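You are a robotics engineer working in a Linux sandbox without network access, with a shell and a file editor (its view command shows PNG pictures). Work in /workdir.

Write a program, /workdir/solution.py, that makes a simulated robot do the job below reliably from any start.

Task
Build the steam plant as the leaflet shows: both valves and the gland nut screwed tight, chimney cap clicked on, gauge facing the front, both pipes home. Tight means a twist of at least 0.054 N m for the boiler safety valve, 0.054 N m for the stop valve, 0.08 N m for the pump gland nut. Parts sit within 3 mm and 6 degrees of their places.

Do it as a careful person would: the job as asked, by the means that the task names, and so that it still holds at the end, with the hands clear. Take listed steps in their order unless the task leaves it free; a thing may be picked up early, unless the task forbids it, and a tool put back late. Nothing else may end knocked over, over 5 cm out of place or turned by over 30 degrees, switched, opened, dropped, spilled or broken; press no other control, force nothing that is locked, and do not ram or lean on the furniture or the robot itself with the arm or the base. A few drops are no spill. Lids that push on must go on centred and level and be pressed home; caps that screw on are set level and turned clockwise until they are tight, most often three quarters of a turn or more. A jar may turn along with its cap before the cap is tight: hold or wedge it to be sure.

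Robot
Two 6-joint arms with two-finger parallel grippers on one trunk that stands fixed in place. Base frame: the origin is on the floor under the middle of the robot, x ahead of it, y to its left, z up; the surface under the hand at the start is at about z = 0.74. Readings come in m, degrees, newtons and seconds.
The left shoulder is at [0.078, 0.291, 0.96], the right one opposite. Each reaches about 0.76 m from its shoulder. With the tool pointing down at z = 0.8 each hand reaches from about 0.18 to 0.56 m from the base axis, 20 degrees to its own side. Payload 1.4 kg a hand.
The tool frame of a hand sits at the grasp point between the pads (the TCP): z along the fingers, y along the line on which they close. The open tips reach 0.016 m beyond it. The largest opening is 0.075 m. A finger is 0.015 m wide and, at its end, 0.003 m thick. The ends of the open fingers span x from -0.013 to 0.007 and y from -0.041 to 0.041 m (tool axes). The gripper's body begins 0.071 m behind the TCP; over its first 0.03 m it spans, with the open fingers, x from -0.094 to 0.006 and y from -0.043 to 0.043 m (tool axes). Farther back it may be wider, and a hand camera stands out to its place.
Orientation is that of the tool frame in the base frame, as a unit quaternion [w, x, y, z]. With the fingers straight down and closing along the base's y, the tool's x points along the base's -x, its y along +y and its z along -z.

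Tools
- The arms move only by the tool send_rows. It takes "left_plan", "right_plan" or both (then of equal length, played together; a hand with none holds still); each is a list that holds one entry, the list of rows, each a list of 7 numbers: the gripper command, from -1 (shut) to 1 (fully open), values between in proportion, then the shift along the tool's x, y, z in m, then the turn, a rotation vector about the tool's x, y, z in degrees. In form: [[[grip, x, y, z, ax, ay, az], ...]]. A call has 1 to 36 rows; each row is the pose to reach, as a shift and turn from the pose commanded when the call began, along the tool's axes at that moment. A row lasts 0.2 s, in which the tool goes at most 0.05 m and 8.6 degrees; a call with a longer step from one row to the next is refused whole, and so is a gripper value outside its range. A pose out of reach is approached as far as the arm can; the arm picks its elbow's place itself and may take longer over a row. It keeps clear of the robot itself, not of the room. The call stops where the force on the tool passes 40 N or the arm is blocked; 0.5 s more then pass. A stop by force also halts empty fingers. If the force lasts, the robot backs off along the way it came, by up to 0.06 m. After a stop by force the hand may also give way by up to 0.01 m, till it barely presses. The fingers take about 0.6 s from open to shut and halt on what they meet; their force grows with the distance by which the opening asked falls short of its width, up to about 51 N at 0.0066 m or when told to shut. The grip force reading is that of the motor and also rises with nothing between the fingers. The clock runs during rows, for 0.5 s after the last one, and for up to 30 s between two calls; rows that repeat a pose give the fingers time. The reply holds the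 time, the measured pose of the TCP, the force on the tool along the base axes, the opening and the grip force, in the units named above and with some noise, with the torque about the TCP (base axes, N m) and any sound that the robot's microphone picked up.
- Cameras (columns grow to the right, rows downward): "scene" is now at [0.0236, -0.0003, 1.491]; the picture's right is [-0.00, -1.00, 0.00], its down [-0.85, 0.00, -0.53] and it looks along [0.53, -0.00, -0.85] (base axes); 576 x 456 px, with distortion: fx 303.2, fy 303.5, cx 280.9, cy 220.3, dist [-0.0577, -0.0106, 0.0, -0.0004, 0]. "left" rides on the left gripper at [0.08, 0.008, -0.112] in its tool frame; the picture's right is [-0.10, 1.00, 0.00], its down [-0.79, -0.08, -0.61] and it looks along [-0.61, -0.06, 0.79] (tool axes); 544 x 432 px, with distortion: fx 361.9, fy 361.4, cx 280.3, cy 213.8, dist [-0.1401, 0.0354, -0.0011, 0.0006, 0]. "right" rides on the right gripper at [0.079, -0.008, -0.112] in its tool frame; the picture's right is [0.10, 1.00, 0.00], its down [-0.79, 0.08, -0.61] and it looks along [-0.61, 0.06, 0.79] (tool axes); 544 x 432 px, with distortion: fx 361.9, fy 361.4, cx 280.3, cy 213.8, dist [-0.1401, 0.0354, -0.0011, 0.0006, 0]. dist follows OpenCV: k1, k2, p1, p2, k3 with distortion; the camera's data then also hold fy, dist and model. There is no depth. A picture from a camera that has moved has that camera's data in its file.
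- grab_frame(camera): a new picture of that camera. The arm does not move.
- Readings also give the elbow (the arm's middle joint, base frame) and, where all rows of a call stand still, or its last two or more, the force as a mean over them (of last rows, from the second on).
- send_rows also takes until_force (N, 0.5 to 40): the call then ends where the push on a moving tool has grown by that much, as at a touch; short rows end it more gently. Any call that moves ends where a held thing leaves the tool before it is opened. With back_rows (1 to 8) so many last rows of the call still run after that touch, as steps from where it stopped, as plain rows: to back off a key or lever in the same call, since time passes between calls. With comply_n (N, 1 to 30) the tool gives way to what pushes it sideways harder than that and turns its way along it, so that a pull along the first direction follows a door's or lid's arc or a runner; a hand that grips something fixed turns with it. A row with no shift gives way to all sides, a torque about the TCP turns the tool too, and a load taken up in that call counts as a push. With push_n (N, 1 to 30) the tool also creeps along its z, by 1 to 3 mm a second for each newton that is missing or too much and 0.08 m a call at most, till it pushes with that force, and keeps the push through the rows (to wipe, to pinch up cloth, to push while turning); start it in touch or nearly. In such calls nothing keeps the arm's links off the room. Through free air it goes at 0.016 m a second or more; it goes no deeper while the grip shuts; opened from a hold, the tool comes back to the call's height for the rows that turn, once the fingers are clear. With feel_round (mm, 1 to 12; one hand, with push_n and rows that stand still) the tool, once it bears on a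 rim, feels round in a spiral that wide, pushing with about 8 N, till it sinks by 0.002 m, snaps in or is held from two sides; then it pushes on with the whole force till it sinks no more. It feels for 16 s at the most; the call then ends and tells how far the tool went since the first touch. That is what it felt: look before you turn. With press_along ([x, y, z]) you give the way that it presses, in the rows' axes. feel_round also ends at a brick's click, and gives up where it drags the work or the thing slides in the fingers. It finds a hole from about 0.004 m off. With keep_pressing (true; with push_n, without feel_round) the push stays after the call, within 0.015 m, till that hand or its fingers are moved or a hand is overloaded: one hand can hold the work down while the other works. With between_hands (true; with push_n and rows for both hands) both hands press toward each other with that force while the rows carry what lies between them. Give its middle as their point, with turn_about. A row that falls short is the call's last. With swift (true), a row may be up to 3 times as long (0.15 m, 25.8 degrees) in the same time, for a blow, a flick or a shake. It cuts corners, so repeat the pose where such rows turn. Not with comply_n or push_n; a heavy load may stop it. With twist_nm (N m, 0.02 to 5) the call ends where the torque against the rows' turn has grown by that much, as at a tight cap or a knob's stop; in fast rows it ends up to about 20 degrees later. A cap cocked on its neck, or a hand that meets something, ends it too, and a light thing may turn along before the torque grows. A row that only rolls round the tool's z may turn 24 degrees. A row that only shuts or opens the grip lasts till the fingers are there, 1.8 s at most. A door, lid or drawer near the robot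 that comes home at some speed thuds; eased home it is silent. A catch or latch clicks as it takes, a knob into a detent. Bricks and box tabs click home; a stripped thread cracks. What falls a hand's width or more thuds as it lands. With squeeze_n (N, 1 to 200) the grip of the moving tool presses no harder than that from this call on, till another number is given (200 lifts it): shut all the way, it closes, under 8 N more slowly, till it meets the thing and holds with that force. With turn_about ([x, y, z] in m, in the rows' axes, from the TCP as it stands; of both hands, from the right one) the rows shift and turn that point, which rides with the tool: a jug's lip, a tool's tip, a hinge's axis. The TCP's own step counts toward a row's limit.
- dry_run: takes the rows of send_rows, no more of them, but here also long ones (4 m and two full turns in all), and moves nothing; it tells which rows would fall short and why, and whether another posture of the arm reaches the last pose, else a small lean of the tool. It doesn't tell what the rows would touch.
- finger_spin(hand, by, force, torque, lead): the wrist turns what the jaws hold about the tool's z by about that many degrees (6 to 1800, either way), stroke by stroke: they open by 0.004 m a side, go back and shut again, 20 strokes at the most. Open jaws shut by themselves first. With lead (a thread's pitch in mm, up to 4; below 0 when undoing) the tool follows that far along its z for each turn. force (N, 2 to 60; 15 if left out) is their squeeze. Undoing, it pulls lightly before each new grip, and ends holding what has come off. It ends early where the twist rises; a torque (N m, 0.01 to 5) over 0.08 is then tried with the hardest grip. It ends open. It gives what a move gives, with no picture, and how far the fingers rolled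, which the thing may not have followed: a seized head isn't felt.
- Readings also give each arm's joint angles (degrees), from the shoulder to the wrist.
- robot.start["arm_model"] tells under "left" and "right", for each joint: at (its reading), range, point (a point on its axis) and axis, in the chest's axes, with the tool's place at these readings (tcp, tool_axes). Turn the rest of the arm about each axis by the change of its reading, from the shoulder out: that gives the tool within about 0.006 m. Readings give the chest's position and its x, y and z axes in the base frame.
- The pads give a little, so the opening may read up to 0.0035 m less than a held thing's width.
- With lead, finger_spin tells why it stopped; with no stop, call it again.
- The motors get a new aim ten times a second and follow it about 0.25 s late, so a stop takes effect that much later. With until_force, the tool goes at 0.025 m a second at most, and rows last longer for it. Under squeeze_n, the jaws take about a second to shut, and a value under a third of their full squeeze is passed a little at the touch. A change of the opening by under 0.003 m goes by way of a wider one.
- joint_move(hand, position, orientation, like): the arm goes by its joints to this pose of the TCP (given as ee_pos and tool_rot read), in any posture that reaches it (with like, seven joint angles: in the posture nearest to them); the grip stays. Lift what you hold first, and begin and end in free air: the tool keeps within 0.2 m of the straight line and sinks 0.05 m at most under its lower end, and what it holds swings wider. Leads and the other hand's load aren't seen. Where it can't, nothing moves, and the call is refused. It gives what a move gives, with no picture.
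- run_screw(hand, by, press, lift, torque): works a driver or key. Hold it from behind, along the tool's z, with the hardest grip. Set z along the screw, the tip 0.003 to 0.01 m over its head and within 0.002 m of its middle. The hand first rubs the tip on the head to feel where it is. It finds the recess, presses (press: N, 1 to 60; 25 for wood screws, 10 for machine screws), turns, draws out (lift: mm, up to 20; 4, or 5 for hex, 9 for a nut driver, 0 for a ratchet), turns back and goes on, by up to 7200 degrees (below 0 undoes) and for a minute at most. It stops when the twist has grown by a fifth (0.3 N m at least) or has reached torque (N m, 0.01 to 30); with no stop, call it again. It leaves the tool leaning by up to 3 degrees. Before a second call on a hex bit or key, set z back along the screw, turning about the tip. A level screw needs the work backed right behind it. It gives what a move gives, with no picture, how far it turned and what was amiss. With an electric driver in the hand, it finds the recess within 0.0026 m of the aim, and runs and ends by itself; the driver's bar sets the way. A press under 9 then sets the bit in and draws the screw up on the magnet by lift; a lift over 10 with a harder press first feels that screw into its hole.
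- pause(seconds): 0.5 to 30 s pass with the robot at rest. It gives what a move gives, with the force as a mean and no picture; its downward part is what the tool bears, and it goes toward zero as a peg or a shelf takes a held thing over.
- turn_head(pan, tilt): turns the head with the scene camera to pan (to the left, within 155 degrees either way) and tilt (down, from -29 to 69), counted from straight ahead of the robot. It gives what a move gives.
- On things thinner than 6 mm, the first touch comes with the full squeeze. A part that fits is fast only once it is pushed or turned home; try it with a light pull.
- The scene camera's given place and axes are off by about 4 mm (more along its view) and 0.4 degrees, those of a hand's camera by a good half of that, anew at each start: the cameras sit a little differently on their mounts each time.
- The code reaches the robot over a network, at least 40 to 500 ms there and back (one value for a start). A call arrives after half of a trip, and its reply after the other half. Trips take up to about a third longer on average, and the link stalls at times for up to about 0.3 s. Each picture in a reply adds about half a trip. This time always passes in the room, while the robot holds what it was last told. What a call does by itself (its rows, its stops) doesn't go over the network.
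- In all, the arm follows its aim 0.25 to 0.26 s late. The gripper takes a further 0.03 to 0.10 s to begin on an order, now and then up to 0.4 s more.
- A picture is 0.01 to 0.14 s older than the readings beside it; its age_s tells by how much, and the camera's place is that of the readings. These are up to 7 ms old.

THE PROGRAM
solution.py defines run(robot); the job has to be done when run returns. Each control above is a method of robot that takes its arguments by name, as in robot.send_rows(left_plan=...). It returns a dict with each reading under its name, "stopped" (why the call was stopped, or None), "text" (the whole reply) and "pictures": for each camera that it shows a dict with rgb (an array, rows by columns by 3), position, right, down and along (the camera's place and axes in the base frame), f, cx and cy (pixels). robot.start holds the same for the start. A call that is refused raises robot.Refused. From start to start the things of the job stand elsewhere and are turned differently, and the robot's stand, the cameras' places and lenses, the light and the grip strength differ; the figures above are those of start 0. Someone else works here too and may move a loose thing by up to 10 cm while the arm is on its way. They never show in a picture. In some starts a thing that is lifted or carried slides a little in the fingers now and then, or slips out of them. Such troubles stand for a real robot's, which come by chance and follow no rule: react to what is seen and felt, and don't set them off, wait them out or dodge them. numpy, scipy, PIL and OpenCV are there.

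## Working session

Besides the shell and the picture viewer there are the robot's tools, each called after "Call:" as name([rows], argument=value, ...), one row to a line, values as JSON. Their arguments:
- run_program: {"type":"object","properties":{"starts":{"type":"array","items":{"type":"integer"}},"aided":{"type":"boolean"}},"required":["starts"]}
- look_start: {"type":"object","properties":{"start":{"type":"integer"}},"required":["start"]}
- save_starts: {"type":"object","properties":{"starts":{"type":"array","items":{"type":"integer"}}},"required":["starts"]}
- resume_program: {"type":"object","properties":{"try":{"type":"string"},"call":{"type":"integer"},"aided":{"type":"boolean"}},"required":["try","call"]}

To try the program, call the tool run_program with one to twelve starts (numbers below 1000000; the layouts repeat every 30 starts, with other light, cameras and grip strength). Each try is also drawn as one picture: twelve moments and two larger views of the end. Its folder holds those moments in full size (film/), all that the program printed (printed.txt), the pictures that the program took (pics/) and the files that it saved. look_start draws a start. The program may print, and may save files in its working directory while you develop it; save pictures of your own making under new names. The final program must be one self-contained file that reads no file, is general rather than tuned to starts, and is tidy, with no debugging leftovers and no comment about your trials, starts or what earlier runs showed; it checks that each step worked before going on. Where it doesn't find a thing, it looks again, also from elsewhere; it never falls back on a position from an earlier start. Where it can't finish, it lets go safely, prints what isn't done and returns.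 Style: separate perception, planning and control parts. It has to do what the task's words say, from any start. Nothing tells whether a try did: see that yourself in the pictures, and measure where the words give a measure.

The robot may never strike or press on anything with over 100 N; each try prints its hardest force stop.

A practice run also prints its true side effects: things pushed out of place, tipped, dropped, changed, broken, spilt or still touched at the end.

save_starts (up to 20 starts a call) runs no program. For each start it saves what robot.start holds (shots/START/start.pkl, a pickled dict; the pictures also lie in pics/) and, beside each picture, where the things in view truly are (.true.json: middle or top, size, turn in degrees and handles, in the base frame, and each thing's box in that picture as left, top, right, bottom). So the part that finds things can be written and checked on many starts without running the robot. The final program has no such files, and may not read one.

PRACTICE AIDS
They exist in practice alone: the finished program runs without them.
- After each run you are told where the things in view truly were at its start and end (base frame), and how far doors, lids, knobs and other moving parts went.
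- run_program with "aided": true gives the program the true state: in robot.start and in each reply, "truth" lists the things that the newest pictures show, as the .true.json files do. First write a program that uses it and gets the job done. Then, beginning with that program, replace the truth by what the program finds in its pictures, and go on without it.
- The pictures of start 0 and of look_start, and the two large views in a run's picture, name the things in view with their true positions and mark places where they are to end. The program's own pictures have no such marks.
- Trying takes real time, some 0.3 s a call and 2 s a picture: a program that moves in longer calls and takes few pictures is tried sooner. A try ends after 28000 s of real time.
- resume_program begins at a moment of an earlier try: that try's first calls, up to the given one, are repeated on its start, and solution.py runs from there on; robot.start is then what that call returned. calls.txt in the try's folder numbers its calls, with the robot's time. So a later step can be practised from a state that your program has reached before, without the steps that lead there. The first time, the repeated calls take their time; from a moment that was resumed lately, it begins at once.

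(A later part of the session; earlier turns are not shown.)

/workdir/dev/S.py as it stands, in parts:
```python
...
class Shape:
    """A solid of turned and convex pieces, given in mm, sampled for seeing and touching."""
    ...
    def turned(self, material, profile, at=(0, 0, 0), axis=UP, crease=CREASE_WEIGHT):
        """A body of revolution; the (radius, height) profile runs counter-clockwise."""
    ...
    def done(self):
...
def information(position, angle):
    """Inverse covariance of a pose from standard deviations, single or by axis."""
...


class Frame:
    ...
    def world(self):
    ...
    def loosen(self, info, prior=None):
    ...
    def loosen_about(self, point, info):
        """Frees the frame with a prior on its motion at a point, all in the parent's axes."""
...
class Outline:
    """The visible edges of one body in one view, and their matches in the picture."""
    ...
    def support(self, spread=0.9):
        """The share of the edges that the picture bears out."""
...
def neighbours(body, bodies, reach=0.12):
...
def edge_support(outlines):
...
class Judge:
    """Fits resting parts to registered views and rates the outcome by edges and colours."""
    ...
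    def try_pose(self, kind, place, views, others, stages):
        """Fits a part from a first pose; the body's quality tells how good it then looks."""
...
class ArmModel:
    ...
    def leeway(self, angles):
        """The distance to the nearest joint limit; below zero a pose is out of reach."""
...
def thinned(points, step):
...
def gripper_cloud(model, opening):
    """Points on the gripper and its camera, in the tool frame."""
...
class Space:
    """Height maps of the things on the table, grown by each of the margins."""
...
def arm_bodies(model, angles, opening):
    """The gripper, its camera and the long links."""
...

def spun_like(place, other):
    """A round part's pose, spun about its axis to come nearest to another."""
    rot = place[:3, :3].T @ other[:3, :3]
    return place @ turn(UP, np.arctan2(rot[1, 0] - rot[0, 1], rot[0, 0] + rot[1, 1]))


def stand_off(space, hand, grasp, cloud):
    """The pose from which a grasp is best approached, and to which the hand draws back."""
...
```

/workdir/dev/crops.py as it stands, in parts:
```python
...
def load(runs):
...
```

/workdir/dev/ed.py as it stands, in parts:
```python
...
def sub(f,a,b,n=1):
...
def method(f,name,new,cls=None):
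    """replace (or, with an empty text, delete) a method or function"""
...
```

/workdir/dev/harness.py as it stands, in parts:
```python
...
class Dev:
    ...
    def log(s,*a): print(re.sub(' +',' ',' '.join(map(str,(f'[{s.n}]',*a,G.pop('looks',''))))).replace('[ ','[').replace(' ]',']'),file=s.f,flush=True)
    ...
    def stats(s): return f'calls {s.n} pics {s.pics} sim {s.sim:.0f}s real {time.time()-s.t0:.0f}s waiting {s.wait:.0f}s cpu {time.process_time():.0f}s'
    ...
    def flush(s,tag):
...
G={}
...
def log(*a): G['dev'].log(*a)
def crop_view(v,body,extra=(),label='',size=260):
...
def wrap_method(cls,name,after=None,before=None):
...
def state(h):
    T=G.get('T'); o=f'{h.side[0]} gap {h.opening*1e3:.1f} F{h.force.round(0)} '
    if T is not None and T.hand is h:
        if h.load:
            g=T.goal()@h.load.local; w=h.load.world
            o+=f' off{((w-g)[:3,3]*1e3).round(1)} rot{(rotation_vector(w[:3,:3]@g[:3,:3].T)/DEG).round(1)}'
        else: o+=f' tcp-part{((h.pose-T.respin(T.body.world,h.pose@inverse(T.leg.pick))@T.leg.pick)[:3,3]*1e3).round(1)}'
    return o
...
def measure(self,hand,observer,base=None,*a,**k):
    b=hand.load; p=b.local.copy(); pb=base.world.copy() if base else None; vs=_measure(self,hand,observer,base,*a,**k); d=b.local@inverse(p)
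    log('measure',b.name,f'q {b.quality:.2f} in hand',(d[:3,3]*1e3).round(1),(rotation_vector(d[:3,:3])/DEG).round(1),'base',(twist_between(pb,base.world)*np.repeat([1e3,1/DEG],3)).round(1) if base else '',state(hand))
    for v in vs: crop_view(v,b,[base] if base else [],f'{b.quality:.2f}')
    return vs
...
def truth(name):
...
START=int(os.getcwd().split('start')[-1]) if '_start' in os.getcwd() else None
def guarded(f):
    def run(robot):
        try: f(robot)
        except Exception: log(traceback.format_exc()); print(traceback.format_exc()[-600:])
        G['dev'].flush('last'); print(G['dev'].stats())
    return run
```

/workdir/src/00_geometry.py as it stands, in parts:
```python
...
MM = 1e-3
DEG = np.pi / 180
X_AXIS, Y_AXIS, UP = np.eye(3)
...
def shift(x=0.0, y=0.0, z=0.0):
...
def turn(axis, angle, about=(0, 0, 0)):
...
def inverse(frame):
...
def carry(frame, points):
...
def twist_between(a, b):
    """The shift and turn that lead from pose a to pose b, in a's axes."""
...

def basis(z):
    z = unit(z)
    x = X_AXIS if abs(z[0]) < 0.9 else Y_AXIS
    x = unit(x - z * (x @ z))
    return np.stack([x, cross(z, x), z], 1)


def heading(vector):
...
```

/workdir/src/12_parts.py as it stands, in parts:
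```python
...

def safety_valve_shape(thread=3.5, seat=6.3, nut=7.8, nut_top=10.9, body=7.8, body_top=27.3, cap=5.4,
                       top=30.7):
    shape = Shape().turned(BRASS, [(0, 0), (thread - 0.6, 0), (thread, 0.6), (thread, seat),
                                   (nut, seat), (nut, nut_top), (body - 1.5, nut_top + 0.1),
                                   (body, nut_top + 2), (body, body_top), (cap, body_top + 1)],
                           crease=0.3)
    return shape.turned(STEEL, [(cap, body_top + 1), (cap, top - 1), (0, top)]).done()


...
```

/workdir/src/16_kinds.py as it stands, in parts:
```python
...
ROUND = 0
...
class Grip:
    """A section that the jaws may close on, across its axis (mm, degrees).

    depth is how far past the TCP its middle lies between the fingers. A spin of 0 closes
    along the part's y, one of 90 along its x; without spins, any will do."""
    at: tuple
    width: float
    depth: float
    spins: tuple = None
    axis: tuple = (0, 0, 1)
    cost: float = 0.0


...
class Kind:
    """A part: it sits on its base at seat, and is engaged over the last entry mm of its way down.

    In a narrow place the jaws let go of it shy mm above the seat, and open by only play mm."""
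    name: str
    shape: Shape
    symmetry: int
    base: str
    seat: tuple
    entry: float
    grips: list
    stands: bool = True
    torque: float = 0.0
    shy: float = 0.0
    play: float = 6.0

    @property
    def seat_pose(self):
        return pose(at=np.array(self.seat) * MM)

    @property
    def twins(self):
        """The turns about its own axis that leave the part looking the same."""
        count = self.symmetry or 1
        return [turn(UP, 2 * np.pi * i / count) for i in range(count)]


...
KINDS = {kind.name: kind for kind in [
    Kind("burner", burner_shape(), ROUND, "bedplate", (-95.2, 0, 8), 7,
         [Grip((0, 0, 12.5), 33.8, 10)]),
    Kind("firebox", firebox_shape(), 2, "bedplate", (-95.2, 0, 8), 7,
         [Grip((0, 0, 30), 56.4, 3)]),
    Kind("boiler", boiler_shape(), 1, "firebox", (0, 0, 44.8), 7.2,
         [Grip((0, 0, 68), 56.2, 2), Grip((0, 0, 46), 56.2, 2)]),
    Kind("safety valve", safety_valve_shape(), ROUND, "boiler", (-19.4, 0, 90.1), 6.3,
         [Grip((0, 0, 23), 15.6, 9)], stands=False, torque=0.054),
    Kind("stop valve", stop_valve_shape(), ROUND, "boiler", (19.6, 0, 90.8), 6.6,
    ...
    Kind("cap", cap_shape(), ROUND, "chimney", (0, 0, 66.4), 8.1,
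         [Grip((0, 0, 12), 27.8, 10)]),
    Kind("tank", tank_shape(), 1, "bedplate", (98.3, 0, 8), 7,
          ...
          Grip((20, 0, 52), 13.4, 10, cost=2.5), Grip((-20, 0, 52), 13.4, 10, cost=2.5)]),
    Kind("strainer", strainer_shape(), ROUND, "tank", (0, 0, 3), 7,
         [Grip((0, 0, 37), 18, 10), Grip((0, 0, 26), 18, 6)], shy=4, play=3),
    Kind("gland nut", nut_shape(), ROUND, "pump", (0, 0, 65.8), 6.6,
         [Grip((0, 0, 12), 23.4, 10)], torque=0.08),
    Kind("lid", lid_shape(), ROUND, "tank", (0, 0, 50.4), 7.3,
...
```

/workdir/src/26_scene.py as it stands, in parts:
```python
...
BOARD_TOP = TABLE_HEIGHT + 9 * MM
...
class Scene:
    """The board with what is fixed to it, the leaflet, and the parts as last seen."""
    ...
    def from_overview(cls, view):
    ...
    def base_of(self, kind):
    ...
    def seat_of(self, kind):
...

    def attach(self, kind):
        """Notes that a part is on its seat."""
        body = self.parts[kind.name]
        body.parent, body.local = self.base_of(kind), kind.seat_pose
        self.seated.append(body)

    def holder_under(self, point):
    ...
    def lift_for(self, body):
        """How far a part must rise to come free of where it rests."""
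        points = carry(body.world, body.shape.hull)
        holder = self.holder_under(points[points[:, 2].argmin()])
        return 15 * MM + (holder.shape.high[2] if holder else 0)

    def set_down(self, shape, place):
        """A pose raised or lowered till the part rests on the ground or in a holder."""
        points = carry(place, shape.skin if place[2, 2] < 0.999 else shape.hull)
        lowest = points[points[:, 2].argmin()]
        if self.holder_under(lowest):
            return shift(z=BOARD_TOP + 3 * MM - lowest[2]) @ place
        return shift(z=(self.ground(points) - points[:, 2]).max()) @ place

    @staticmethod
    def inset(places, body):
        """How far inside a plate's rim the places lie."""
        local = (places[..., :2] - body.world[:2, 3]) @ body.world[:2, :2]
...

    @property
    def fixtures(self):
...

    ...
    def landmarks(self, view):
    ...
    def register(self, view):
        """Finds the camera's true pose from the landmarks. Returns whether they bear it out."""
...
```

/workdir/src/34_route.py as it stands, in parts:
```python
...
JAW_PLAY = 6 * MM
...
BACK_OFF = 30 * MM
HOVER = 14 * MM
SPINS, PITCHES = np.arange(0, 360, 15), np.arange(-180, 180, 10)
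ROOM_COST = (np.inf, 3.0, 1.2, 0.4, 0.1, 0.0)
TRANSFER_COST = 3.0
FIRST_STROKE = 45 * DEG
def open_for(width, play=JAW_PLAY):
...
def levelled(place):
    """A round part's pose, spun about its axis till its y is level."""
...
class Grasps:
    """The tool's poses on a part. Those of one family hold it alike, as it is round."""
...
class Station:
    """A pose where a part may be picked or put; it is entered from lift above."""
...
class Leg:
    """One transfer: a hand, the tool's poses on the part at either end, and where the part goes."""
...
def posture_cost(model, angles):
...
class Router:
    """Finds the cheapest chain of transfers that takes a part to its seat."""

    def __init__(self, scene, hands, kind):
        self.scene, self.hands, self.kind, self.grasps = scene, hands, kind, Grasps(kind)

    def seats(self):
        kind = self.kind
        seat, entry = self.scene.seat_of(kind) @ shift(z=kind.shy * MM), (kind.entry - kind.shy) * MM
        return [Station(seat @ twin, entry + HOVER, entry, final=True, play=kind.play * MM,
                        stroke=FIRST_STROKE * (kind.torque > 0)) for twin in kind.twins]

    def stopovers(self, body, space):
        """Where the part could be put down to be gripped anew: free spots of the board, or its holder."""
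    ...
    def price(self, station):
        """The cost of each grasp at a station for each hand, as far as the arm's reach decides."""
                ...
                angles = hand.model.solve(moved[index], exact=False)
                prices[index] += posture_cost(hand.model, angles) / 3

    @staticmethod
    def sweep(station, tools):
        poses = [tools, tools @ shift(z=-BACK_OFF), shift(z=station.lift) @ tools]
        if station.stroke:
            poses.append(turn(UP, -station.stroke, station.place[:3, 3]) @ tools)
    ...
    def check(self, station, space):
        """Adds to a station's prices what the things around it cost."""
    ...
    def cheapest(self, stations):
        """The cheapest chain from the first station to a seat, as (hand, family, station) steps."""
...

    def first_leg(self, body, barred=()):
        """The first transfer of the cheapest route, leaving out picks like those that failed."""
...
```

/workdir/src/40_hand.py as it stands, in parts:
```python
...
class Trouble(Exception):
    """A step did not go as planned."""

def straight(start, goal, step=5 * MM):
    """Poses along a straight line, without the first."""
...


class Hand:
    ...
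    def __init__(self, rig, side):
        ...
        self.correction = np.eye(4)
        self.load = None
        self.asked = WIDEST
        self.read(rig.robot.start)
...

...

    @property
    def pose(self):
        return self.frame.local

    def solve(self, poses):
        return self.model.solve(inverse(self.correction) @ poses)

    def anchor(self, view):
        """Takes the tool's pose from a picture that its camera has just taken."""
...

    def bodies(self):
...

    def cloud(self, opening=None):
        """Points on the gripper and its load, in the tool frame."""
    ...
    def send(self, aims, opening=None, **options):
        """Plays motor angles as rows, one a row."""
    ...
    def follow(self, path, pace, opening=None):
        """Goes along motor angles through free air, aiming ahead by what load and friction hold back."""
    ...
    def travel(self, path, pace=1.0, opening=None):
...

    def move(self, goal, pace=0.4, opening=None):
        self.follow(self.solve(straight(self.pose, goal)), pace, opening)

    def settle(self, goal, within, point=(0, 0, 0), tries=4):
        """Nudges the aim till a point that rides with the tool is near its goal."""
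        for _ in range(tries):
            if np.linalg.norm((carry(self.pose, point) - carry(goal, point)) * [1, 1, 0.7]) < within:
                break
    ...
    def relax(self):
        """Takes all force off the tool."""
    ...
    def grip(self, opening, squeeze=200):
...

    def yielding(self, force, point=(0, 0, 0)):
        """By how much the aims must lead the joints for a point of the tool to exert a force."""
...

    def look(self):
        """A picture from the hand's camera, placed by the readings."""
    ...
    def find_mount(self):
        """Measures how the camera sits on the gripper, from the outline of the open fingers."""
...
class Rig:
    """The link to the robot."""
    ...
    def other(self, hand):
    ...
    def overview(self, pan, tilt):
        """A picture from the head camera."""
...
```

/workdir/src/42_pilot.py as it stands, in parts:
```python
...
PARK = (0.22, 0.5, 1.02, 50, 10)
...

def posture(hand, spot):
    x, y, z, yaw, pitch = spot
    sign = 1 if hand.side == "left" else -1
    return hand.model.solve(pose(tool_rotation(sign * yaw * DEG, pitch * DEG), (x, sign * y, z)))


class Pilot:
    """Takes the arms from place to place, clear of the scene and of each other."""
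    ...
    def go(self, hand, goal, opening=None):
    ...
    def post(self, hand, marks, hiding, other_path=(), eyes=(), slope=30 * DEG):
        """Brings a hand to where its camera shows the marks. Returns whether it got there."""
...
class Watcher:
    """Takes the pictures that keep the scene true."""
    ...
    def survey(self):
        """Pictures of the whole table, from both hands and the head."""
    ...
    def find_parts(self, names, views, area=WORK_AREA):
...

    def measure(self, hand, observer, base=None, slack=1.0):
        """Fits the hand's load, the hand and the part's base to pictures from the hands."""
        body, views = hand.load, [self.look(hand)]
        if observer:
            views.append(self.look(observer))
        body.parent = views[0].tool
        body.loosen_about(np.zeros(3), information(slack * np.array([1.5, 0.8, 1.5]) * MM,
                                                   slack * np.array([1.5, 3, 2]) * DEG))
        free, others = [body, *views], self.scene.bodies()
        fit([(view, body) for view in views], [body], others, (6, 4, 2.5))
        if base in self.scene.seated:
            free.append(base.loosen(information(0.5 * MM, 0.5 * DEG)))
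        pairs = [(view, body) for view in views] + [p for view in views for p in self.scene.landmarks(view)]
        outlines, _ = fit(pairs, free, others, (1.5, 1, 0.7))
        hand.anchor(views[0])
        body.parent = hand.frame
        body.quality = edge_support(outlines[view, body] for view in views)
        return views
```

View /tmp/a.jpg

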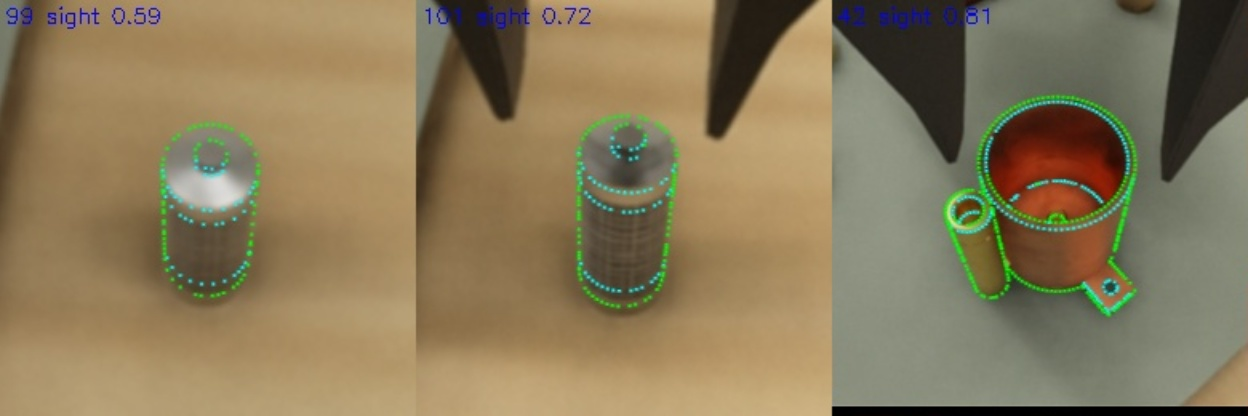

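```bash
cd /workdir && cat > /tmp/e.py <<'EOF'
import sys; sys.path.insert(0,'dev')
from ed import *
# shapes and kinds
method('12_parts.py','strainer_shape','''
def strainer_shape(radius=9, foot=6.1, head=33.9, shoulder=39.8, flat=3, top=44.5):
    shape = Shape().turned(STEEL, [(5, 6), (5, 0), (radius, 0), (radius, foot)], crease=0.2)
    shape.turned(MESH, [(radius, foot), (radius, head)], crease=0)
    return shape.turned(STEEL, [(radius, head), (radius, shoulder), (flat, top), (0, top)], crease=0.2).done()
''')
f='16_kinds.py'
sub(f,'''    In a narrow place the jaws let go of it shy mm above the seat, and open by only play mm."""''',
'''    It is pressed home with so many newtons, or screwed down by thread mm. In a well that many mm
    deep the jaws may let go shy mm above the seat, and open by only play mm."""''')
sub(f,'''    torque: float = 0.0
''','''    press: float = 5.0
    thread: float = 0.0
    well: float = 0.0
''')
sub(f,'''    @property
    def twins''','''    @property
    def rim(self):
        """The height over the seat from which the part is free to move aside."""
        return max(self.entry, self.well) * MM

    @property
    def twins''')
sub(f,'(-19.4, 0, 90.1), 6.3','(-19.4, 0, 90.8), 5.6')
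sub(f,'torque=0.054','thread=3',2); sub(f,'torque=0.08','thread=3')
sub(f,'shy=4, play=3','well=55, shy=4, play=3')
sub(f,'[Grip((0, 0, 12), 27.8, 10)]','[Grip((0, 0, 12), 27.8, 10)], press=12')
# scene
f='26_scene.py'
sub(f,'''    def attach(self, kind):
        """Notes that a part is on its seat."""
        body = self.parts[kind.name]
        body.parent, body.local = self.base_of(kind), kind.seat_pose
        self.seated.append(body)
''','''    def seat_like(self, kind, place):
        """Of the poses that put a part on its seat, the one nearest to a place."""
        seat = self.seat_of(kind)
        if kind.symmetry == ROUND:
            return spun_like(seat, place)
        return max((seat @ twin for twin in kind.twins), key=lambda twin: twin[:3, 0] @ place[:3, 0])

    def near_seat(self, body):
        offset = (body.world - self.seat_of(KINDS[body.name]))[:3, 3]
        return np.hypot(*offset[:2]) < 10 * MM and offset[2] > -5 * MM

    def is_seated(self, kind):
        return self.parts.get(kind.name) in self.seated

    def attach(self, kind):
        """Notes that a part is on its seat."""
        body = self.parts[kind.name]
        body.parent, body.local = self.base_of(kind), kind.seat_pose
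        self.seated.append(body)

    def detach(self, body):
        """Notes that a part stands where it is by itself."""
        body.local, body.parent = body.world, None
        if body in self.seated:
            self.seated.remove(body)
''')
sub(f,'''        points = carry(body.world, body.shape.hull)
        holder =''','''        if self.near_seat(body):
            return 15 * MM + KINDS[body.name].rim
        points = carry(body.world, body.shape.hull)
        holder =''')
sub('00_geometry.py','''def basis(z):''','''def spun_like(place, other):
    """A pose, spun about its z to come nearest to another."""
    rot = place[:3, :3].T @ other[:3, :3]
    return place @ turn(UP, np.arctan2(rot[1, 0] - rot[0, 1], rot[0, 0] + rot[1, 1]))


def basis(z):''')
# router
f='34_route.py'
sub(f,'''    @staticmethod
    def fits(''','''    def add_held(self, kind, tool, width):
        """Adds the grasp in which a hand now holds the part, as a family of its own."""
        spins = SPINS * DEG if kind.symmetry == ROUND else [0]
        self.poses = np.vstack([self.poses, [turn(UP, spin) @ tool for spin in spins]])
        self.width, self.cost, self.family = (
            np.r_[column, np.full(len(spins), value)] for column, value in (
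                (self.width, width), (self.cost, 3.0), (self.family, self.family.max() + 1)))

    @staticmethod
    def fits(''')
sub(f,'''        seat, entry = self.scene.seat_of(kind) @ shift(z=kind.shy * MM), (kind.entry - kind.shy) * MM
        return [Station(seat @ twin, entry + HOVER, entry, final=True, play=kind.play * MM,
                        stroke=FIRST_STROKE * (kind.torque > 0)) for twin in kind.twins]''',
'''        seat = self.scene.seat_of(kind) @ shift(z=kind.shy * MM)
        return [Station(seat @ twin, kind.rim - kind.shy * MM + HOVER, kind.entry * MM, final=True,
                        play=kind.play * MM, stroke=FIRST_STROKE * (kind.thread > 0))
                for twin in kind.twins]''')
sub(f,'''    def __init__(self, scene, hands, kind):
        self.scene, self.hands, self.kind, self.grasps = scene, hands, kind, Grasps(kind)
''','''    def __init__(self, scene, hands, kind, barred=()):
        self.scene, self.hands, self.kind, self.barred = scene, hands, kind, barred
        self.grasps = Grasps(kind)
''')
sub(f,'''                prices[index] += posture_cost(hand.model, angles) / 3
''','''                prices[index] += posture_cost(hand.model, angles) / 3
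        for hand, tool in self.barred:
            alike = ((tools[:, :3, :3] * tool[:3, :3]).sum((1, 2)) > 2.8) & (
                np.linalg.norm(tools[:, :3, 3] - tool[:3, 3], axis=1) < 25 * MM)
            station.prices[self.hands.index(hand), alike] += BARRED_COST
''')
sub(f,'TRANSFER_COST = 3.0','TRANSFER_COST, BARRED_COST = 3.0, 5.0')
method(f,'first_leg','''
    def origin(self, body, space):
        """The station that a route starts from; a held part has only the grasp that it is in."""
        holder = next((hand for hand in self.hands if hand.load is body), None)
        if holder:
            self.grasps.add_held(self.kind, inverse(body.local), holder.load_width)
            held = np.outer([hand is holder for hand in self.hands], self.grasps.family == self.grasps.family[-1])
            return Station(body.world, prices=np.where(held, 0, np.inf))
        if self.kind.symmetry == ROUND:
            body.local = levelled(body.local)
        station = Station(body.world, self.scene.lift_for(body),
                          play=self.kind.play * MM if self.scene.near_seat(body) else JAW_PLAY)
        self.price(station)
        self.check(station, space)
        return station

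    def first_leg(self, body):
        """The first transfer of the cheapest route, or None if there is no route."""
        space = Space(self.scene, [body])
        stations = [self.origin(body, space)] + self.seats()
        for station in stations[1:]:
            self.price(station)
            self.check(station, space)
        cost, chain = self.cheapest(stations)
        if cost > 2.4 * TRANSFER_COST:
            for station in self.stopovers(body, space):
                self.price(station)
                stations.append(station)
            cost, chain = self.cheapest(stations)
            while any(not station.checked for _, _, station in chain):
                for _, _, station in chain:
                    if not station.checked:
                        self.check(station, space)
                cost, chain = self.cheapest(stations)
        self.last = cost, chain, stations
        if not chain:
            return None
        hand, family, station = chain[0]
        pick, put = (np.argmin(end.prices[hand] + np.where(self.grasps.family == family, 0, np.inf))
                     for end in (stations[0], station))
        return Leg(self.hands[hand], self.grasps.poses[pick], self.grasps.poses[put],
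                   self.grasps.width[pick], stations[0], station)
''')
sub(f,'''    width: float
    station: Station''','''    width: float
    origin: Station
    station: Station''')
# hand
f='40_hand.py'
sub(f,'        self.load = None\n','        self.load, self.load_width = None, 0.0\n')
method(f,'move','''
    def move(self, goal, pace=0.4, opening=None):
        path = self.solve(straight(self.pose, goal))
        if self.model.leeway(path[-1]) < -DEG:
            raise Trouble(f"the {self.side} arm does not reach")
        self.follow(path, pace, opening)
''')
method(f,'bear','''
    def bear(self, poses, forces, point, **stops):
        """Goes through poses, one a row, with a point of the tool bearing down. Tells if it was stopped."""
        aims = self.solve(poses) + self.lead + np.outer(forces, self.yielding(-UP, point))
        return bool(self.send(aims, **stops)["stopped"])
''')
sub(f,'''    def yielding(''','''    def holds(self, width):
        return -min(5 * MM, 0.7 * width) < self.opening - width < 2.5 * MM

    def yielding(''')
# watcher
f='42_pilot.py'
method(f,'sight','''
    def refit(self, body, views):
        """Fits a part that stands on the plant to pictures, and rates it."""
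        body.loosen_about(body.local[:3, 3], information(2.5 * MM, 4 * DEG))
        outlines, _ = fit([(view, body) for view in views], [body], self.scene.bodies())
        body.quality = edge_support(outlines.values())

    def sight(self, hand, body, earlier=()):
        """Refits a resting part in a new picture, which is returned."""
        view = self.look(hand)
        views, others = [view, *earlier], neighbours(body, self.scene.bodies())
        if self.scene.near_seat(body):
            self.refit(body, views)
        else:
            body.local = Judge(self.scene, views).try_pose(KINDS[body.name], body.local, views, others,
                                                           [(5, 2.5), (1.5, 1, 0.7)]).local
        body.quality = Outline(view, body, others).support()
        if body.quality < 0.45:
            raise Lost(f"the {body.name} is not where it was")
        return view

    def find_in_hand(self, body, views, slack):
        """Fits a held part to pictures; if it looks wrong, tries how it may have slid or swung."""
        expected, down = body.local, -views[0].tool.world[2, :3] * [1, 0, 1]
        info = information(slack * np.array([1.5, 0.8, 1.5]) * MM, slack * np.array([1.5, 3, 2]) * DEG)
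        trials = []
        for drop, swing in itertools.product((0, 6 * MM, 12 * MM), np.array([0, 12, -12, 25, -25]) * DEG):
            body.local = shift(*(drop * down)) @ turn(Y_AXIS, swing, (0, 0, 8 * MM)) @ expected
            body.loosen_about(np.zeros(3), info)
            outlines, _ = fit([(view, body) for view in views], [body], self.scene.bodies(), (6, 4, 2, 1))
            trials.append((edge_support(outlines.values()) + 0.04 * (not trials), body.local, body.prior))
            if trials[0][0] > 0.66:
                break
        _, body.local, body.prior = max(trials, key=lambda trial: trial[0])
''')
method(f,'measure','''
    def measure(self, hand, observer, base=None, slack=1.0):
        """Fits the hand's load, the hand and the part's base to pictures from the hands."""
        body, views = hand.load, [self.look(eye) for eye in (hand, observer) if eye]
        body.parent = views[0].tool
        self.find_in_hand(body, views, slack)
        free = [body, *views]
        if base in self.scene.seated:
            free.append(base.loosen(information(0.5 * MM, 0.5 * DEG), KINDS[base.name].seat_pose))
        pairs = [(view, body) for view in views] + [p for view in views for p in self.scene.landmarks(view)]
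        outlines, _ = fit(pairs, free, self.scene.bodies(), (1.5, 1, 0.7))
        hand.anchor(views[0])
        body.parent = hand.frame
        body.quality = edge_support(outlines[view, body] for view in views)
        return views

    def shows_seated(self, kind, views):
        """Whether pictures show a part on its seat. It is left at the pose that they show."""
        body = self.scene.parts[kind.name]
        self.refit(body, views)
        miss = twist_between(self.scene.seat_like(kind, body.world), body.world)
        return (body.quality > 0.35 and np.linalg.norm(miss[:3]) < SEAT_SHIFT
                and np.linalg.norm(miss[3:]) < SEAT_TURN)

    def look_around(self, spot):
        """Pictures of the table around a spot, from both hands and the head."""
        around = np.arange(12) * np.pi / 6
        marks = np.c_[spot[:2] + 0.1 * np.c_[np.cos(around), np.sin(around)], np.full(12, BOARD_TOP + 0.02)]
        views = []
        for hand in sorted(self.rig.hands, key=lambda hand: -hand.model.base[1, 3] * spot[1])[::-1]:
            for slope in 75 * DEG, 45 * DEG:
                eyes = [view.world[:3, 3] for view in views]
                if self.pilot.post(hand, marks, self.scene.seated, eyes=eyes, slope=slope):
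                    views.append(self.look(hand))
            self.pilot.go(hand, posture(hand, PARK))
        views.append(self.rig.overview(heading(spot) / DEG, 50))
        self.scene.register(views[-1])
        return views

    def find_again(self, name):
        """Looks for a part around where it last was, then all over the table."""
        body = self.scene.parts.get(name)
        if body:
            spot = body.middle
            views = self.look_around(spot)
            self.find_parts([name], views, (spot[:2] - 0.16, spot[:2] + 0.16))
        if name not in self.scene.parts:
            self.find_parts([name], self.survey())
        if name not in self.scene.parts:
            raise Lost(f"the {name} is nowhere to be seen")
''')
sub(f,'''

def posture(''','''SEAT_SHIFT, SEAT_TURN = 2 * MM, 4 * DEG


def posture(''')
sub('40_hand.py','''def straight(''','''class Lost(Trouble):
    """A part is not where it was thought to be."""


def straight(''')
EOF
python3 /tmp/e.py
cat > src/44_skills.py <<'EOF'

# =============================================================================
# Control: picking, placing and fastening
# =============================================================================

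STIR_ROWS, STIR_RADIUS, STIR_SWING, STIR_FORCE = 20, 1.5 * MM, 3.5 * DEG, 2.5
STROKE_TURNS = np.arange(96, -97, -8) * DEG
SCREW_SQUEEZE, SCREW_TWIST, THREAD_PITCH = 16, 0.05, 1 * MM


def stand_off(space, hand, grasp, cloud):
    """The pose from which a grasp is best approached, and to which the hand draws back."""
    near = grasp @ shift(z=-BACK_OFF)
    options = [shift(z=up) @ grasp @ shift(z=-back)
               for up, back in ((0, 0.09), (0.03, 0.06), (0.06, BACK_OFF), (0, 0.06), (0, 0.04))]
    return max(options, key=lambda option: min(space.room(straight(near, option), cloud).min(), 0.01)
               - (hand.model.leeway(hand.model.solve(option)) < DEG))


def stirred(poses, point, radius, swing):
    """The poses with a circling and a swinging about the upright through a point laid over them."""
    rows = np.arange(len(poses))
    fade = np.minimum(rows[::-1] / 3, 1)
    circle = radius * fade * np.exp(2j * np.pi * rows / 9)
    yaws = swing * fade * np.sin(np.pi * rows / 2)
    return np.array([shift(step.real, step.imag) @ turn(UP, yaw, carry(tool, point)) @ tool
                     for step, yaw, tool in zip(circle, yaws, poses)])


class Transfer:
    """Carries out one leg of a part's route."""

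    def __init__(self, watcher, kind, leg):
        self.watcher, self.pilot, self.scene = watcher, watcher.pilot, watcher.scene
        self.kind, self.leg, self.hand, self.station = kind, leg, leg.hand, leg.station
        self.body = self.scene.parts[kind.name]
        self.entry = self.station.entry
        self.rim = kind.rim if self.station.final else self.entry
        self.thread = kind.thread * MM * self.station.final
        self.observer = None
        self.attempted = self.body.world @ leg.pick

    def run(self):
        if not self.hand.load:
            self.pick()
        self.attempted = self.station.place @ self.leg.put
        self.bring()
        if self.entry:
            self.insert()
        else:
            self.press(1.0)
        if self.thread:
            self.screw()
        self.release()
        if self.station.final:
            self.confirm()

    # Where things are

    def respin(self, place, like):
        return spun_like(place, like) if self.kind.symmetry == ROUND else place

    @property
    def target(self):
        place = self.station.place
        return self.scene.seat_like(self.kind, place) if self.station.final else place

    def goal(self, height=0.0):
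        """The tool's pose that holds the part at a height over its station."""
        return shift(z=height) @ self.target @ inverse(self.body.local)

    def swung(self, angle, height):
        """The tool's pose in the planned grasp, swung about the part's axis."""
        return shift(z=height) @ self.target @ turn(UP, angle) @ self.leg.put

    @property
    def foot(self):
        return self.body.local[:3, 3]

    @property
    def offset(self):
        """Where the part's foot is, counted from its station."""
        return (self.body.world - self.target)[:3, 3]

    def check_hold(self):
        if not self.hand.holds(self.leg.width):
            raise Lost(f"the {self.body.name} has left the jaws")

    def measure(self, slack=1.0):
        self.check_hold()
        base = self.scene.base_of(self.kind) if self.station.final else None
        self.watcher.measure(self.hand, self.observer, base, slack)
        self.body.local = self.respin(self.body.local, inverse(self.leg.put))
        if self.body.quality < 0.35:
            raise Trouble(f"the {self.body.name} is not seen in the hand")

    # The steps

    def pick(self):
        hand, body, space = self.hand, self.body, self.pilot.space()
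        opening, planned = open_for(self.leg.width, self.leg.origin.play), body.local

        def grasp(back=0.0):
            return self.respin(body.local, planned) @ self.leg.pick @ shift(z=-back)

        self.pilot.go(hand, hand.model.solve(stand_off(space, hand, grasp(), hand.cloud(opening))), opening)
        first = self.watcher.sight(hand, body)
        hand.move(grasp(BACK_OFF), 0.7)
        self.watcher.sight(hand, body, [first])
        hand.move(grasp(BACK_OFF - 10 * MM))
        hand.settle(grasp(BACK_OFF - 10 * MM), 2.5 * MM)
        hand.move(grasp(7 * MM))
        hand.move(grasp())
        hand.settle(grasp(), 1.2 * MM)
        held = inverse(hand.pose) @ body.local
        hand.grip(0)
        if not hand.holds(self.leg.width):
            raise Lost(f"the jaws missed the {body.name}")
        body.local, body.parent = self.respin(held, inverse(self.leg.put)), hand.frame
        hand.load, hand.load_width, hand.lead_samples = body, self.leg.width, 0
        hand.move(shift(z=self.leg.origin.lift) @ hand.pose)
        self.check_hold()

    def bring(self):
        """Carries the part to above its station, with the other hand watching."""
        hand, observer = self.hand, self.pilot.rig.other(self.hand)
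        hover = self.goal(self.rim + HOVER)
        tools = [hover, self.goal(), self.goal() @ shift(z=-0.06)]
        if self.thread:
            tools += [self.swung(angle, 0) for angle in self.stroke_range()[::3]]
        path = hand.model.solve(np.array(tools))
        skin = thinned(self.kind.shape.skin, 8 * MM)
        marks = carry(shift(z=self.entry + 3 * MM) @ self.target, skin)
        hiding = self.scene.bodies([self.body]) + arm_bodies(hand.model, path[0], hand.opening)
        if self.pilot.post(observer, marks, hiding, path, [carry(hover, hand.model.mount[:3, 3])]):
            self.observer = observer
        else:
            self.pilot.go(observer, posture(observer, PARK))
        self.check_hold()
        self.pilot.go(hand, path[0])
        self.check_hold()
        self.measure(slack=2)
        slid = twist_between(self.leg.put, inverse(self.body.local))
        if np.linalg.norm(slid[:3]) > 6 * MM or np.linalg.norm(slid[3:]) > 10 * DEG:
            self.attempted = None
            raise Trouble(f"the {self.body.name} has shifted in the jaws")

    def touch_down(self):
        hand, entry = self.hand, self.entry
        if self.offset[2] > self.rim + 9 * MM > entry + 9 * MM:
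            hand.move(self.goal(self.rim + 3 * MM))
        hand.move(self.goal(entry + 7 * MM))
        hand.move(self.goal(entry + 3 * MM))
        hand.settle(self.goal(entry + 2.5 * MM), 1.5 * MM, self.foot, tries=2)
        hand.bear(np.array([self.goal(entry - 1.5 * MM)] * 3), np.ones(3), self.foot)

    def stir(self, centre):
        """Rubs the part about on the rim of its station, so that it may find its way in."""
        poses = [shift(*centre) @ self.goal(min(self.offset[2], self.entry))] * STIR_ROWS
        self.hand.bear(stirred(poses, self.foot, STIR_RADIUS, STIR_SWING),
                       np.minimum(np.arange(STIR_ROWS) / 8, 1) * STIR_FORCE, self.foot)

    def press(self, force):
        """Slides the part down and presses it onto its station."""
        heights = np.linspace(self.offset[2], 0, int(abs(self.offset[2]) / (3 * MM)) + 3)
        poses = np.array([self.goal(height) for height in np.r_[heights, np.zeros(6)]])
        forces = np.r_[np.full(len(heights), min(force, STIR_FORCE)),
                       np.linspace(min(force, STIR_FORCE), force, 4), force, force]
        self.hand.bear(stirred(poses, self.foot, MM, 1.5 * DEG) if self.entry else poses, forces, self.foot)

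    def insert(self):
        """Works the part down into its station, or as far as its thread."""
        force = self.kind.press if self.station.final else STIR_FORCE

        def sunk():
            return self.offset[2] < self.entry - 2.5 * MM and np.hypot(*self.offset[:2]) < 2.5 * MM

        for attempt in range(9):
            if attempt == 0 or not sunk():
                if attempt % 3 == 0 or np.hypot(*self.offset[:2]) > 4.5 * MM:
                    self.touch_down()
                    centre = np.zeros(3)
                self.stir(centre)
            if sunk() and not self.thread:
                self.press(force)
            self.measure()
            if self.offset[2] < self.thread + 1.3 * MM and np.hypot(*self.offset[:2]) < 1.8 * MM:
                return
            centre = np.clip(centre - 0.7 * self.offset * [1, 1, 0], -4 * MM, 4 * MM)
        raise Trouble(f"the {self.body.name} does not go in")

    def stroke_range(self):
        """The turns about the part's axis, highest first, through which the hand can swing freely."""
        model, middle = self.hand.model, len(STROKE_TURNS) // 2
        tools = np.array([self.swung(angle, 0) for angle in STROKE_TURNS])
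        room = self.pilot.space().room(tools, gripper_cloud(model, open_for(self.leg.width)))
        free = (model.leeway(model.solve(tools)) > 4 * DEG) & (room > 2 * MM)
        free |= (STROKE_TURNS <= 0) & (STROKE_TURNS > -self.station.stroke)
        runs = np.cumsum(~free)
        return STROKE_TURNS[free & (runs == runs[middle])]

    def regrip(self, turns, height):
        """Opens the jaws, swings them back through turns and shuts them on the part again."""
        hand, opening = self.hand, open_for(self.leg.width)
        hand.relax()
        hand.grip(opening)
        tools = np.array([self.swung(angle, height) for angle in turns])
        hand.follow(hand.solve(tools), 0.9)
        self.body.local = inverse(self.leg.put)
        hand.settle(tools[-1], 2 * MM, self.foot)
        hand.grip(0, SCREW_SQUEEZE)
        self.check_hold()

    def screw(self):
        """Turns the part down stroke by stroke, till it twice stops the wrist at its seat."""
        hand, turns = self.hand, self.stroke_range()
        angle, total, stops = 0.0, 0.0, 0
        hand.grip(0, SCREW_SQUEEZE)
        while total < 2 * np.pi * (self.thread / THREAD_PITCH + 2):
            height = max(self.thread - THREAD_PITCH * total / (2 * np.pi), 0)
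            way = turns[turns <= angle]
            tools = np.array([self.swung(step, height) for step in way])
            stopped = hand.bear(tools, np.full(len(way), 1.5 * (total == 0)), self.foot, twist_nm=SCREW_TWIST)
            reached = heading((inverse(self.target) @ hand.pose @ inverse(self.leg.put))[:2, 0])
            total += max(angle - reached, 20 * DEG)
            stops = (stops + 1) * stopped
            if stops == 2:
                return
            self.regrip(turns[turns >= reached - 4 * DEG][::-1], height)
            angle = turns[0]

    def release(self):
        hand, body = self.hand, self.body
        hand.relax()
        self.scene.detach(body)
        hand.load = None
        hand.grip(open_for(self.leg.width, self.station.play))
        grasp = hand.pose
        hand.move(grasp @ shift(z=-BACK_OFF))
        hand.move(stand_off(Space(self.scene, [body]), hand, grasp, hand.cloud()), 0.7)

    def confirm(self):
        views = [self.watcher.look(eye) for eye in (self.hand, self.observer) if eye]
        if not self.watcher.shows_seated(self.kind, views):
            raise (Trouble if self.body.quality > 0.35 else Lost)(f"the {self.body.name} is not on its seat")
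        self.scene.attach(self.kind)
EOF
cat > src/50_job.py <<'EOF'

# =============================================================================
# The job
# =============================================================================

MOST_LEGS = 9


def first_look(rig):
    """Parks the arms out of the head's sight and finds the board."""
    for hand in rig.hands:
        hand.find_mount()
        hand.travel([posture(hand, PARK)], opening=0)
    for pan, tilt in (0, 54), (10, 46), (-10, 62):
        scene = Scene.from_overview(rig.overview(pan, tilt))
        if scene:
            return scene
    raise Trouble("the bedplate was not found")


class Builder:
    """Fits the parts in the leaflet's order, and gets over what goes wrong on the way."""

    def __init__(self, rig):
        self.rig, self.scene = rig, first_look(rig)
        self.pilot = Pilot(rig, self.scene)
        self.watcher = Watcher(self.pilot)
        self.watcher.find_parts(list(KINDS), self.watcher.survey())

    def fit(self, kind):
        """Brings one part to its seat, in as many transfers as it takes."""
        barred, lost = [], kind.name not in self.scene.parts
        for _ in range(MOST_LEGS):
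            transfer = None
            try:
                if lost:
                    self.watcher.find_again(kind.name)
                leg = Router(self.scene, self.rig.hands, kind, barred).first_leg(self.scene.parts[kind.name])
                if leg is None:
                    raise Lost(f"there is no way to take the {kind.name} to its seat")
                lost, transfer = False, Transfer(self.watcher, kind, leg)
                transfer.run()
                if self.scene.is_seated(kind):
                    return
            except Trouble as trouble:
                print(f"{kind.name}: {trouble}")
                lost = isinstance(trouble, Lost)
                if transfer:
                    self.withdraw(transfer, lost)
                    if transfer.attempted is not None:
                        barred.append((transfer.hand, transfer.attempted))
        raise Trouble(f"the {kind.name} could not be fitted")

    def withdraw(self, transfer, lost):
        """Takes the hand out of a failed transfer: up with its load, or open and back without."""
        hand = transfer.hand
        if hand.load and not lost:
            rise = transfer.rim + HOVER - transfer.offset[2]
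            if rise > 3 * MM and np.hypot(*transfer.offset[:2]) < 30 * MM:
                hand.move(shift(z=rise) @ hand.pose)
        elif np.linalg.norm(hand.pose[:3, 3] - transfer.body.middle) < transfer.kind.shape.radius + 20 * MM:
            transfer.release()

    def build(self):
        for kind in KINDS.values():
            self.fit(kind)
        for hand in self.rig.hands:
            self.pilot.go(hand, posture(hand, PARK))


def run(robot):
    Builder(Rig(robot)).build()
EOF
cat > /tmp/e.py <<'EOF'
import sys; sys.path.insert(0,'dev')
from ed import *
f='/workdir/dev/harness.py'
sub(f,"g=T.goal()@h.load.local; w=h.load.world","g=T.target; w=h.load.world")
sub(f,'''def guarded(f):''','''_seated=Watcher.shows_seated
def shows_seated(self,kind,views):
    r=_seated(self,kind,views); b=self.scene.parts[kind.name]; base=self.scene.base_of(kind)
    log('CONFIRM',kind.name,r,f'q {b.quality:.2f} base q',[round(Outline(v,base,self.scene.bodies()).support(),2) for v in views],(twist_between(self.scene.seat_like(kind,b.world),b.world)*np.repeat([1e3,1/DEG],3)).round(1),truth(kind.name))
    for v in views: crop_view(v,b,[],f'confirm {b.quality:.2f}')
    return r
Watcher.shows_seated=shows_seated
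_run=Transfer.run
def t_run(T):
    try: _run(T)
    except Trouble as e: log('TROUBLE',e,truth(T.kind.name)); raise
    finally: G['dev'].flush(f"{G['dev'].n}_{T.kind.name.replace(' ','_')}"); log('END',G['dev'].stats())
Transfer.run=t_run
wrap_method(Transfer,'regrip',before=lambda T,*a: log('stroke end',T.hand.torque,state(T.hand)))
wrap_method(Watcher,'find_again',lambda W,r,name: log('FOUND',name,W.scene.parts[name].middle*1e3,f'q {W.scene.parts[name].quality:.2f}',truth(name)))
def guarded(f):''')
sub(f,"+round","+round",0) if 0 else None
sub(f,"if base else '',state(hand))","if base else '',[round(Outline(v,base,self.scene.bodies()).support(),2) for v in vs] if base else '',state(hand),truth(b.name))")
EOF
python3 /tmp/e.py; python3 dev/build.py; cat > solution.py <<'EOF'
import sys; sys.path.insert(0,'/workdir/dev')
from harness import *
@guarded
def run(robot):
    D=Dev(robot); B=Builder(Rig(D)); sc=B.scene; G['scene']=sc
    names={69:['firebox','boiler','stop valve','gauge','chimney','cap'],39:['tank','pump','strainer','gland nut','lid','ram','narrow pipe']}[START]
    for name in names:
        try: B.fit(KINDS[name])
        except Trouble: break
EOF
cat > dev/lg.sh <<'EOF'
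#!/bin/bash
# lg.sh RUN [from to]: condensed log; with from/to also the moves
f=/workdir/runs/$1/log.txt
if [ -z "$2" ]; then grep "LEG\|TROUBLE\|CONFIRM\|FOUND\|TEXT\|Error\|NOTE" $f | sed -e 's/ [lr]\[[^]]*\]//g' | cut -c1-200
else awk -F'[][]' -v a=$2 -v b=$3 '$2>=a && $2<=b' $f | sed -e 's/ [lr]\[[^]]*\]//g' -e 's/base \[0. 0. 0. 0. 0. 0.\]//' | cut -c1-${4:-260}; fi
EOF
chmod +x dev/lg.sh; python3 -c "
import sys; sys.path.insert(0,'dev'); import harness"; (top -b -d 60 -n 8 -w 120 | grep -A6 "PID" > /tmp/top.txt &)
```

```text
(no output)
```

Call:
run_program(starts=[69,39], aided=true)

```text
start 69: the program ran to its end; ended at 473 s after 252 calls; force stops 0; side effects: none; picture: runs/020_start69/film.png
truly, at the start (base frame, m): gas burner middle [0.373, -0.049, 0.758], turned -176.0 degrees; firebox middle [0.291, 0.359, 0.775], turned -121.0 degrees; upright boiler middle [0.482, 0.337, 0.799], turned 88.0 degrees; tall chimney middle [0.54, 0.27, 0.786], turned -95.0 degrees; small boiler gauge middle [0.335, 0.135, 0.779], turned -90.0 degrees; feed pump middle [0.38, -0.414, 0.776], turned -129.0 degrees; pump ram middle [0.291, -0.006, 0.755], turned -52.0 degrees; copper feed tank middle [0.419, -0.211, 0.78], turned 3.0 degrees; water strainer middle [0.408, -0.339, 0.762], turned 23.0 degrees; feed tank lid middle [0.266, -0.226, 0.758], turned 49.0 degrees; wide copper pipe middle [0.335, 0.055, 0.782], turned -90.0 degrees; narrow copper pipe middle [0.335, -0.04, 0.776], turned -90.0 degrees; boiler safety valve middle [0.405, 0.27, 0.767], turned -90.0 degrees; stop valve middle [0.482, 0.251, 0.763], turned 37.0 degrees; copper chimney cap middle [0.335, 0.2, 0.757], turned -90.0 degrees; pump gland nut middle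 [0.346, -0.121, 0.757], turned 129.0 degrees
truly, at the end (base frame, m): gas burner middle [0.373, -0.049, 0.758], turned -176.0 degrees; firebox middle [0.47, 0.165, 0.783], turned -90.0 degrees; upright boiler middle [0.469, 0.157, 0.852], turned -90.0 degrees; tall chimney middle [0.469, 0.165, 0.927], turned -150.0 degrees; small boiler gauge middle [0.433, 0.165, 0.897], turned -90.0 degrees; feed pump middle [0.38, -0.414, 0.776], turned -129.0 degrees; pump ram middle [0.29, -0.005, 0.754], turned -54.0 degrees; copper feed tank middle [0.419, -0.211, 0.78], turned 3.0 degrees; water strainer middle [0.408, -0.339, 0.762], turned 23.0 degrees; feed tank lid middle [0.265, -0.226, 0.758], turned 49.0 degrees; wide copper pipe middle [0.335, 0.055, 0.782], turned -90.0 degrees; narrow copper pipe middle [0.335, -0.04, 0.776], turned -90.0 degrees; boiler safety valve middle [0.405, 0.27, 0.767], turned -90.0 degrees; stop valve middle [0.47, 0.146, 0.908], turned 32.0 degrees; copper chimney cap middle [0.469, 0.165, 0.964], turned -110.0 degrees; pump gland nut middle [0.346, -0.121, 0.757], turned 129.0 degrees
cap: the cap is not where it was
calls 252 pics 71 sim 472s real 566s waiting 535s cpu 32s

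start 39: the program ran to its end; ended at 298 s after 173 calls; force stops 0; side effects: none; picture: runs/020_start39/film.png
truly, at the start (base frame, m): gas burner middle [0.373, -0.049, 0.758], turned -176.0 degrees; firebox middle [0.291, 0.359, 0.775], turned -121.0 degrees; upright boiler middle [0.482, 0.337, 0.799], turned 88.0 degrees; tall chimney middle [0.54, 0.27, 0.786], turned -95.0 degrees; small boiler gauge middle [0.335, 0.135, 0.779], turned -90.0 degrees; feed pump middle [0.379, -0.414, 0.776], turned -129.0 degrees; pump ram middle [0.291, -0.006, 0.755], turned -52.0 degrees; copper feed tank middle [0.419, -0.211, 0.78], turned 3.0 degrees; water strainer middle [0.408, -0.339, 0.762], turned 23.0 degrees; feed tank lid middle [0.266, -0.226, 0.758], turned 49.0 degrees; wide copper pipe middle [0.335, 0.055, 0.782], turned -90.0 degrees; narrow copper pipe middle [0.335, -0.04, 0.776], turned -90.0 degrees; boiler safety valve middle [0.405, 0.27, 0.767], turned -90.0 degrees; stop valve middle [0.482, 0.251, 0.763], turned 37.0 degrees; copper chimney cap middle [0.335, 0.2, 0.757], turned -90.0 degrees; pump gland nut middle [0.346, -0.121, 0.757], turned 129.0 degrees
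truly, at the end (base frame, m): gas burner middle [0.373, -0.049, 0.758], turned -176.0 degrees; firebox middle [0.291, 0.359, 0.775], turned -121.0 degrees; upright boiler middle [0.482, 0.337, 0.799], turned 88.0 degrees; tall chimney middle [0.54, 0.27, 0.786], turned -95.0 degrees; small boiler gauge middle [0.335, 0.135, 0.779], turned -90.0 degrees; feed pump middle [0.47, 0.059, 0.793], turned -90.0 degrees; pump ram middle [0.291, -0.006, 0.755], turned -53.0 degrees; copper feed tank middle [0.47, -0.021, 0.788], turned -90.0 degrees; water strainer middle [0.466, -0.191, 0.771], turned 38.0 degrees; feed tank lid middle [0.266, -0.226, 0.758], turned 49.0 degrees; wide copper pipe middle [0.335, 0.055, 0.782], turned -90.0 degrees; narrow copper pipe middle [0.335, -0.04, 0.776], turned -90.0 degrees; boiler safety valve middle [0.405, 0.27, 0.767], turned -90.0 degrees; stop valve middle [0.482, 0.251, 0.763], turned 37.0 degrees; copper chimney cap middle [0.335, 0.2, 0.757], turned -90.0 degrees; pump gland nut middle [0.346, -0.121, 0.757], turned 129.0 degrees
strainer: the right arm does not reach
strainer: send_rows was refused: row 1 steps farther than a row can; nothing moved
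strainer: the strainer has shifted in the jaws
strainer: the strainer has shifted in the jaws
strainer: the strainer is not where it was
strainer: the strainer is not where it was
strainer: the strainer is not where it was
strainer: the strainer is not where it was
calls 172 pics 61 sim 298s real 229s waiting 195s cpu 35s
```

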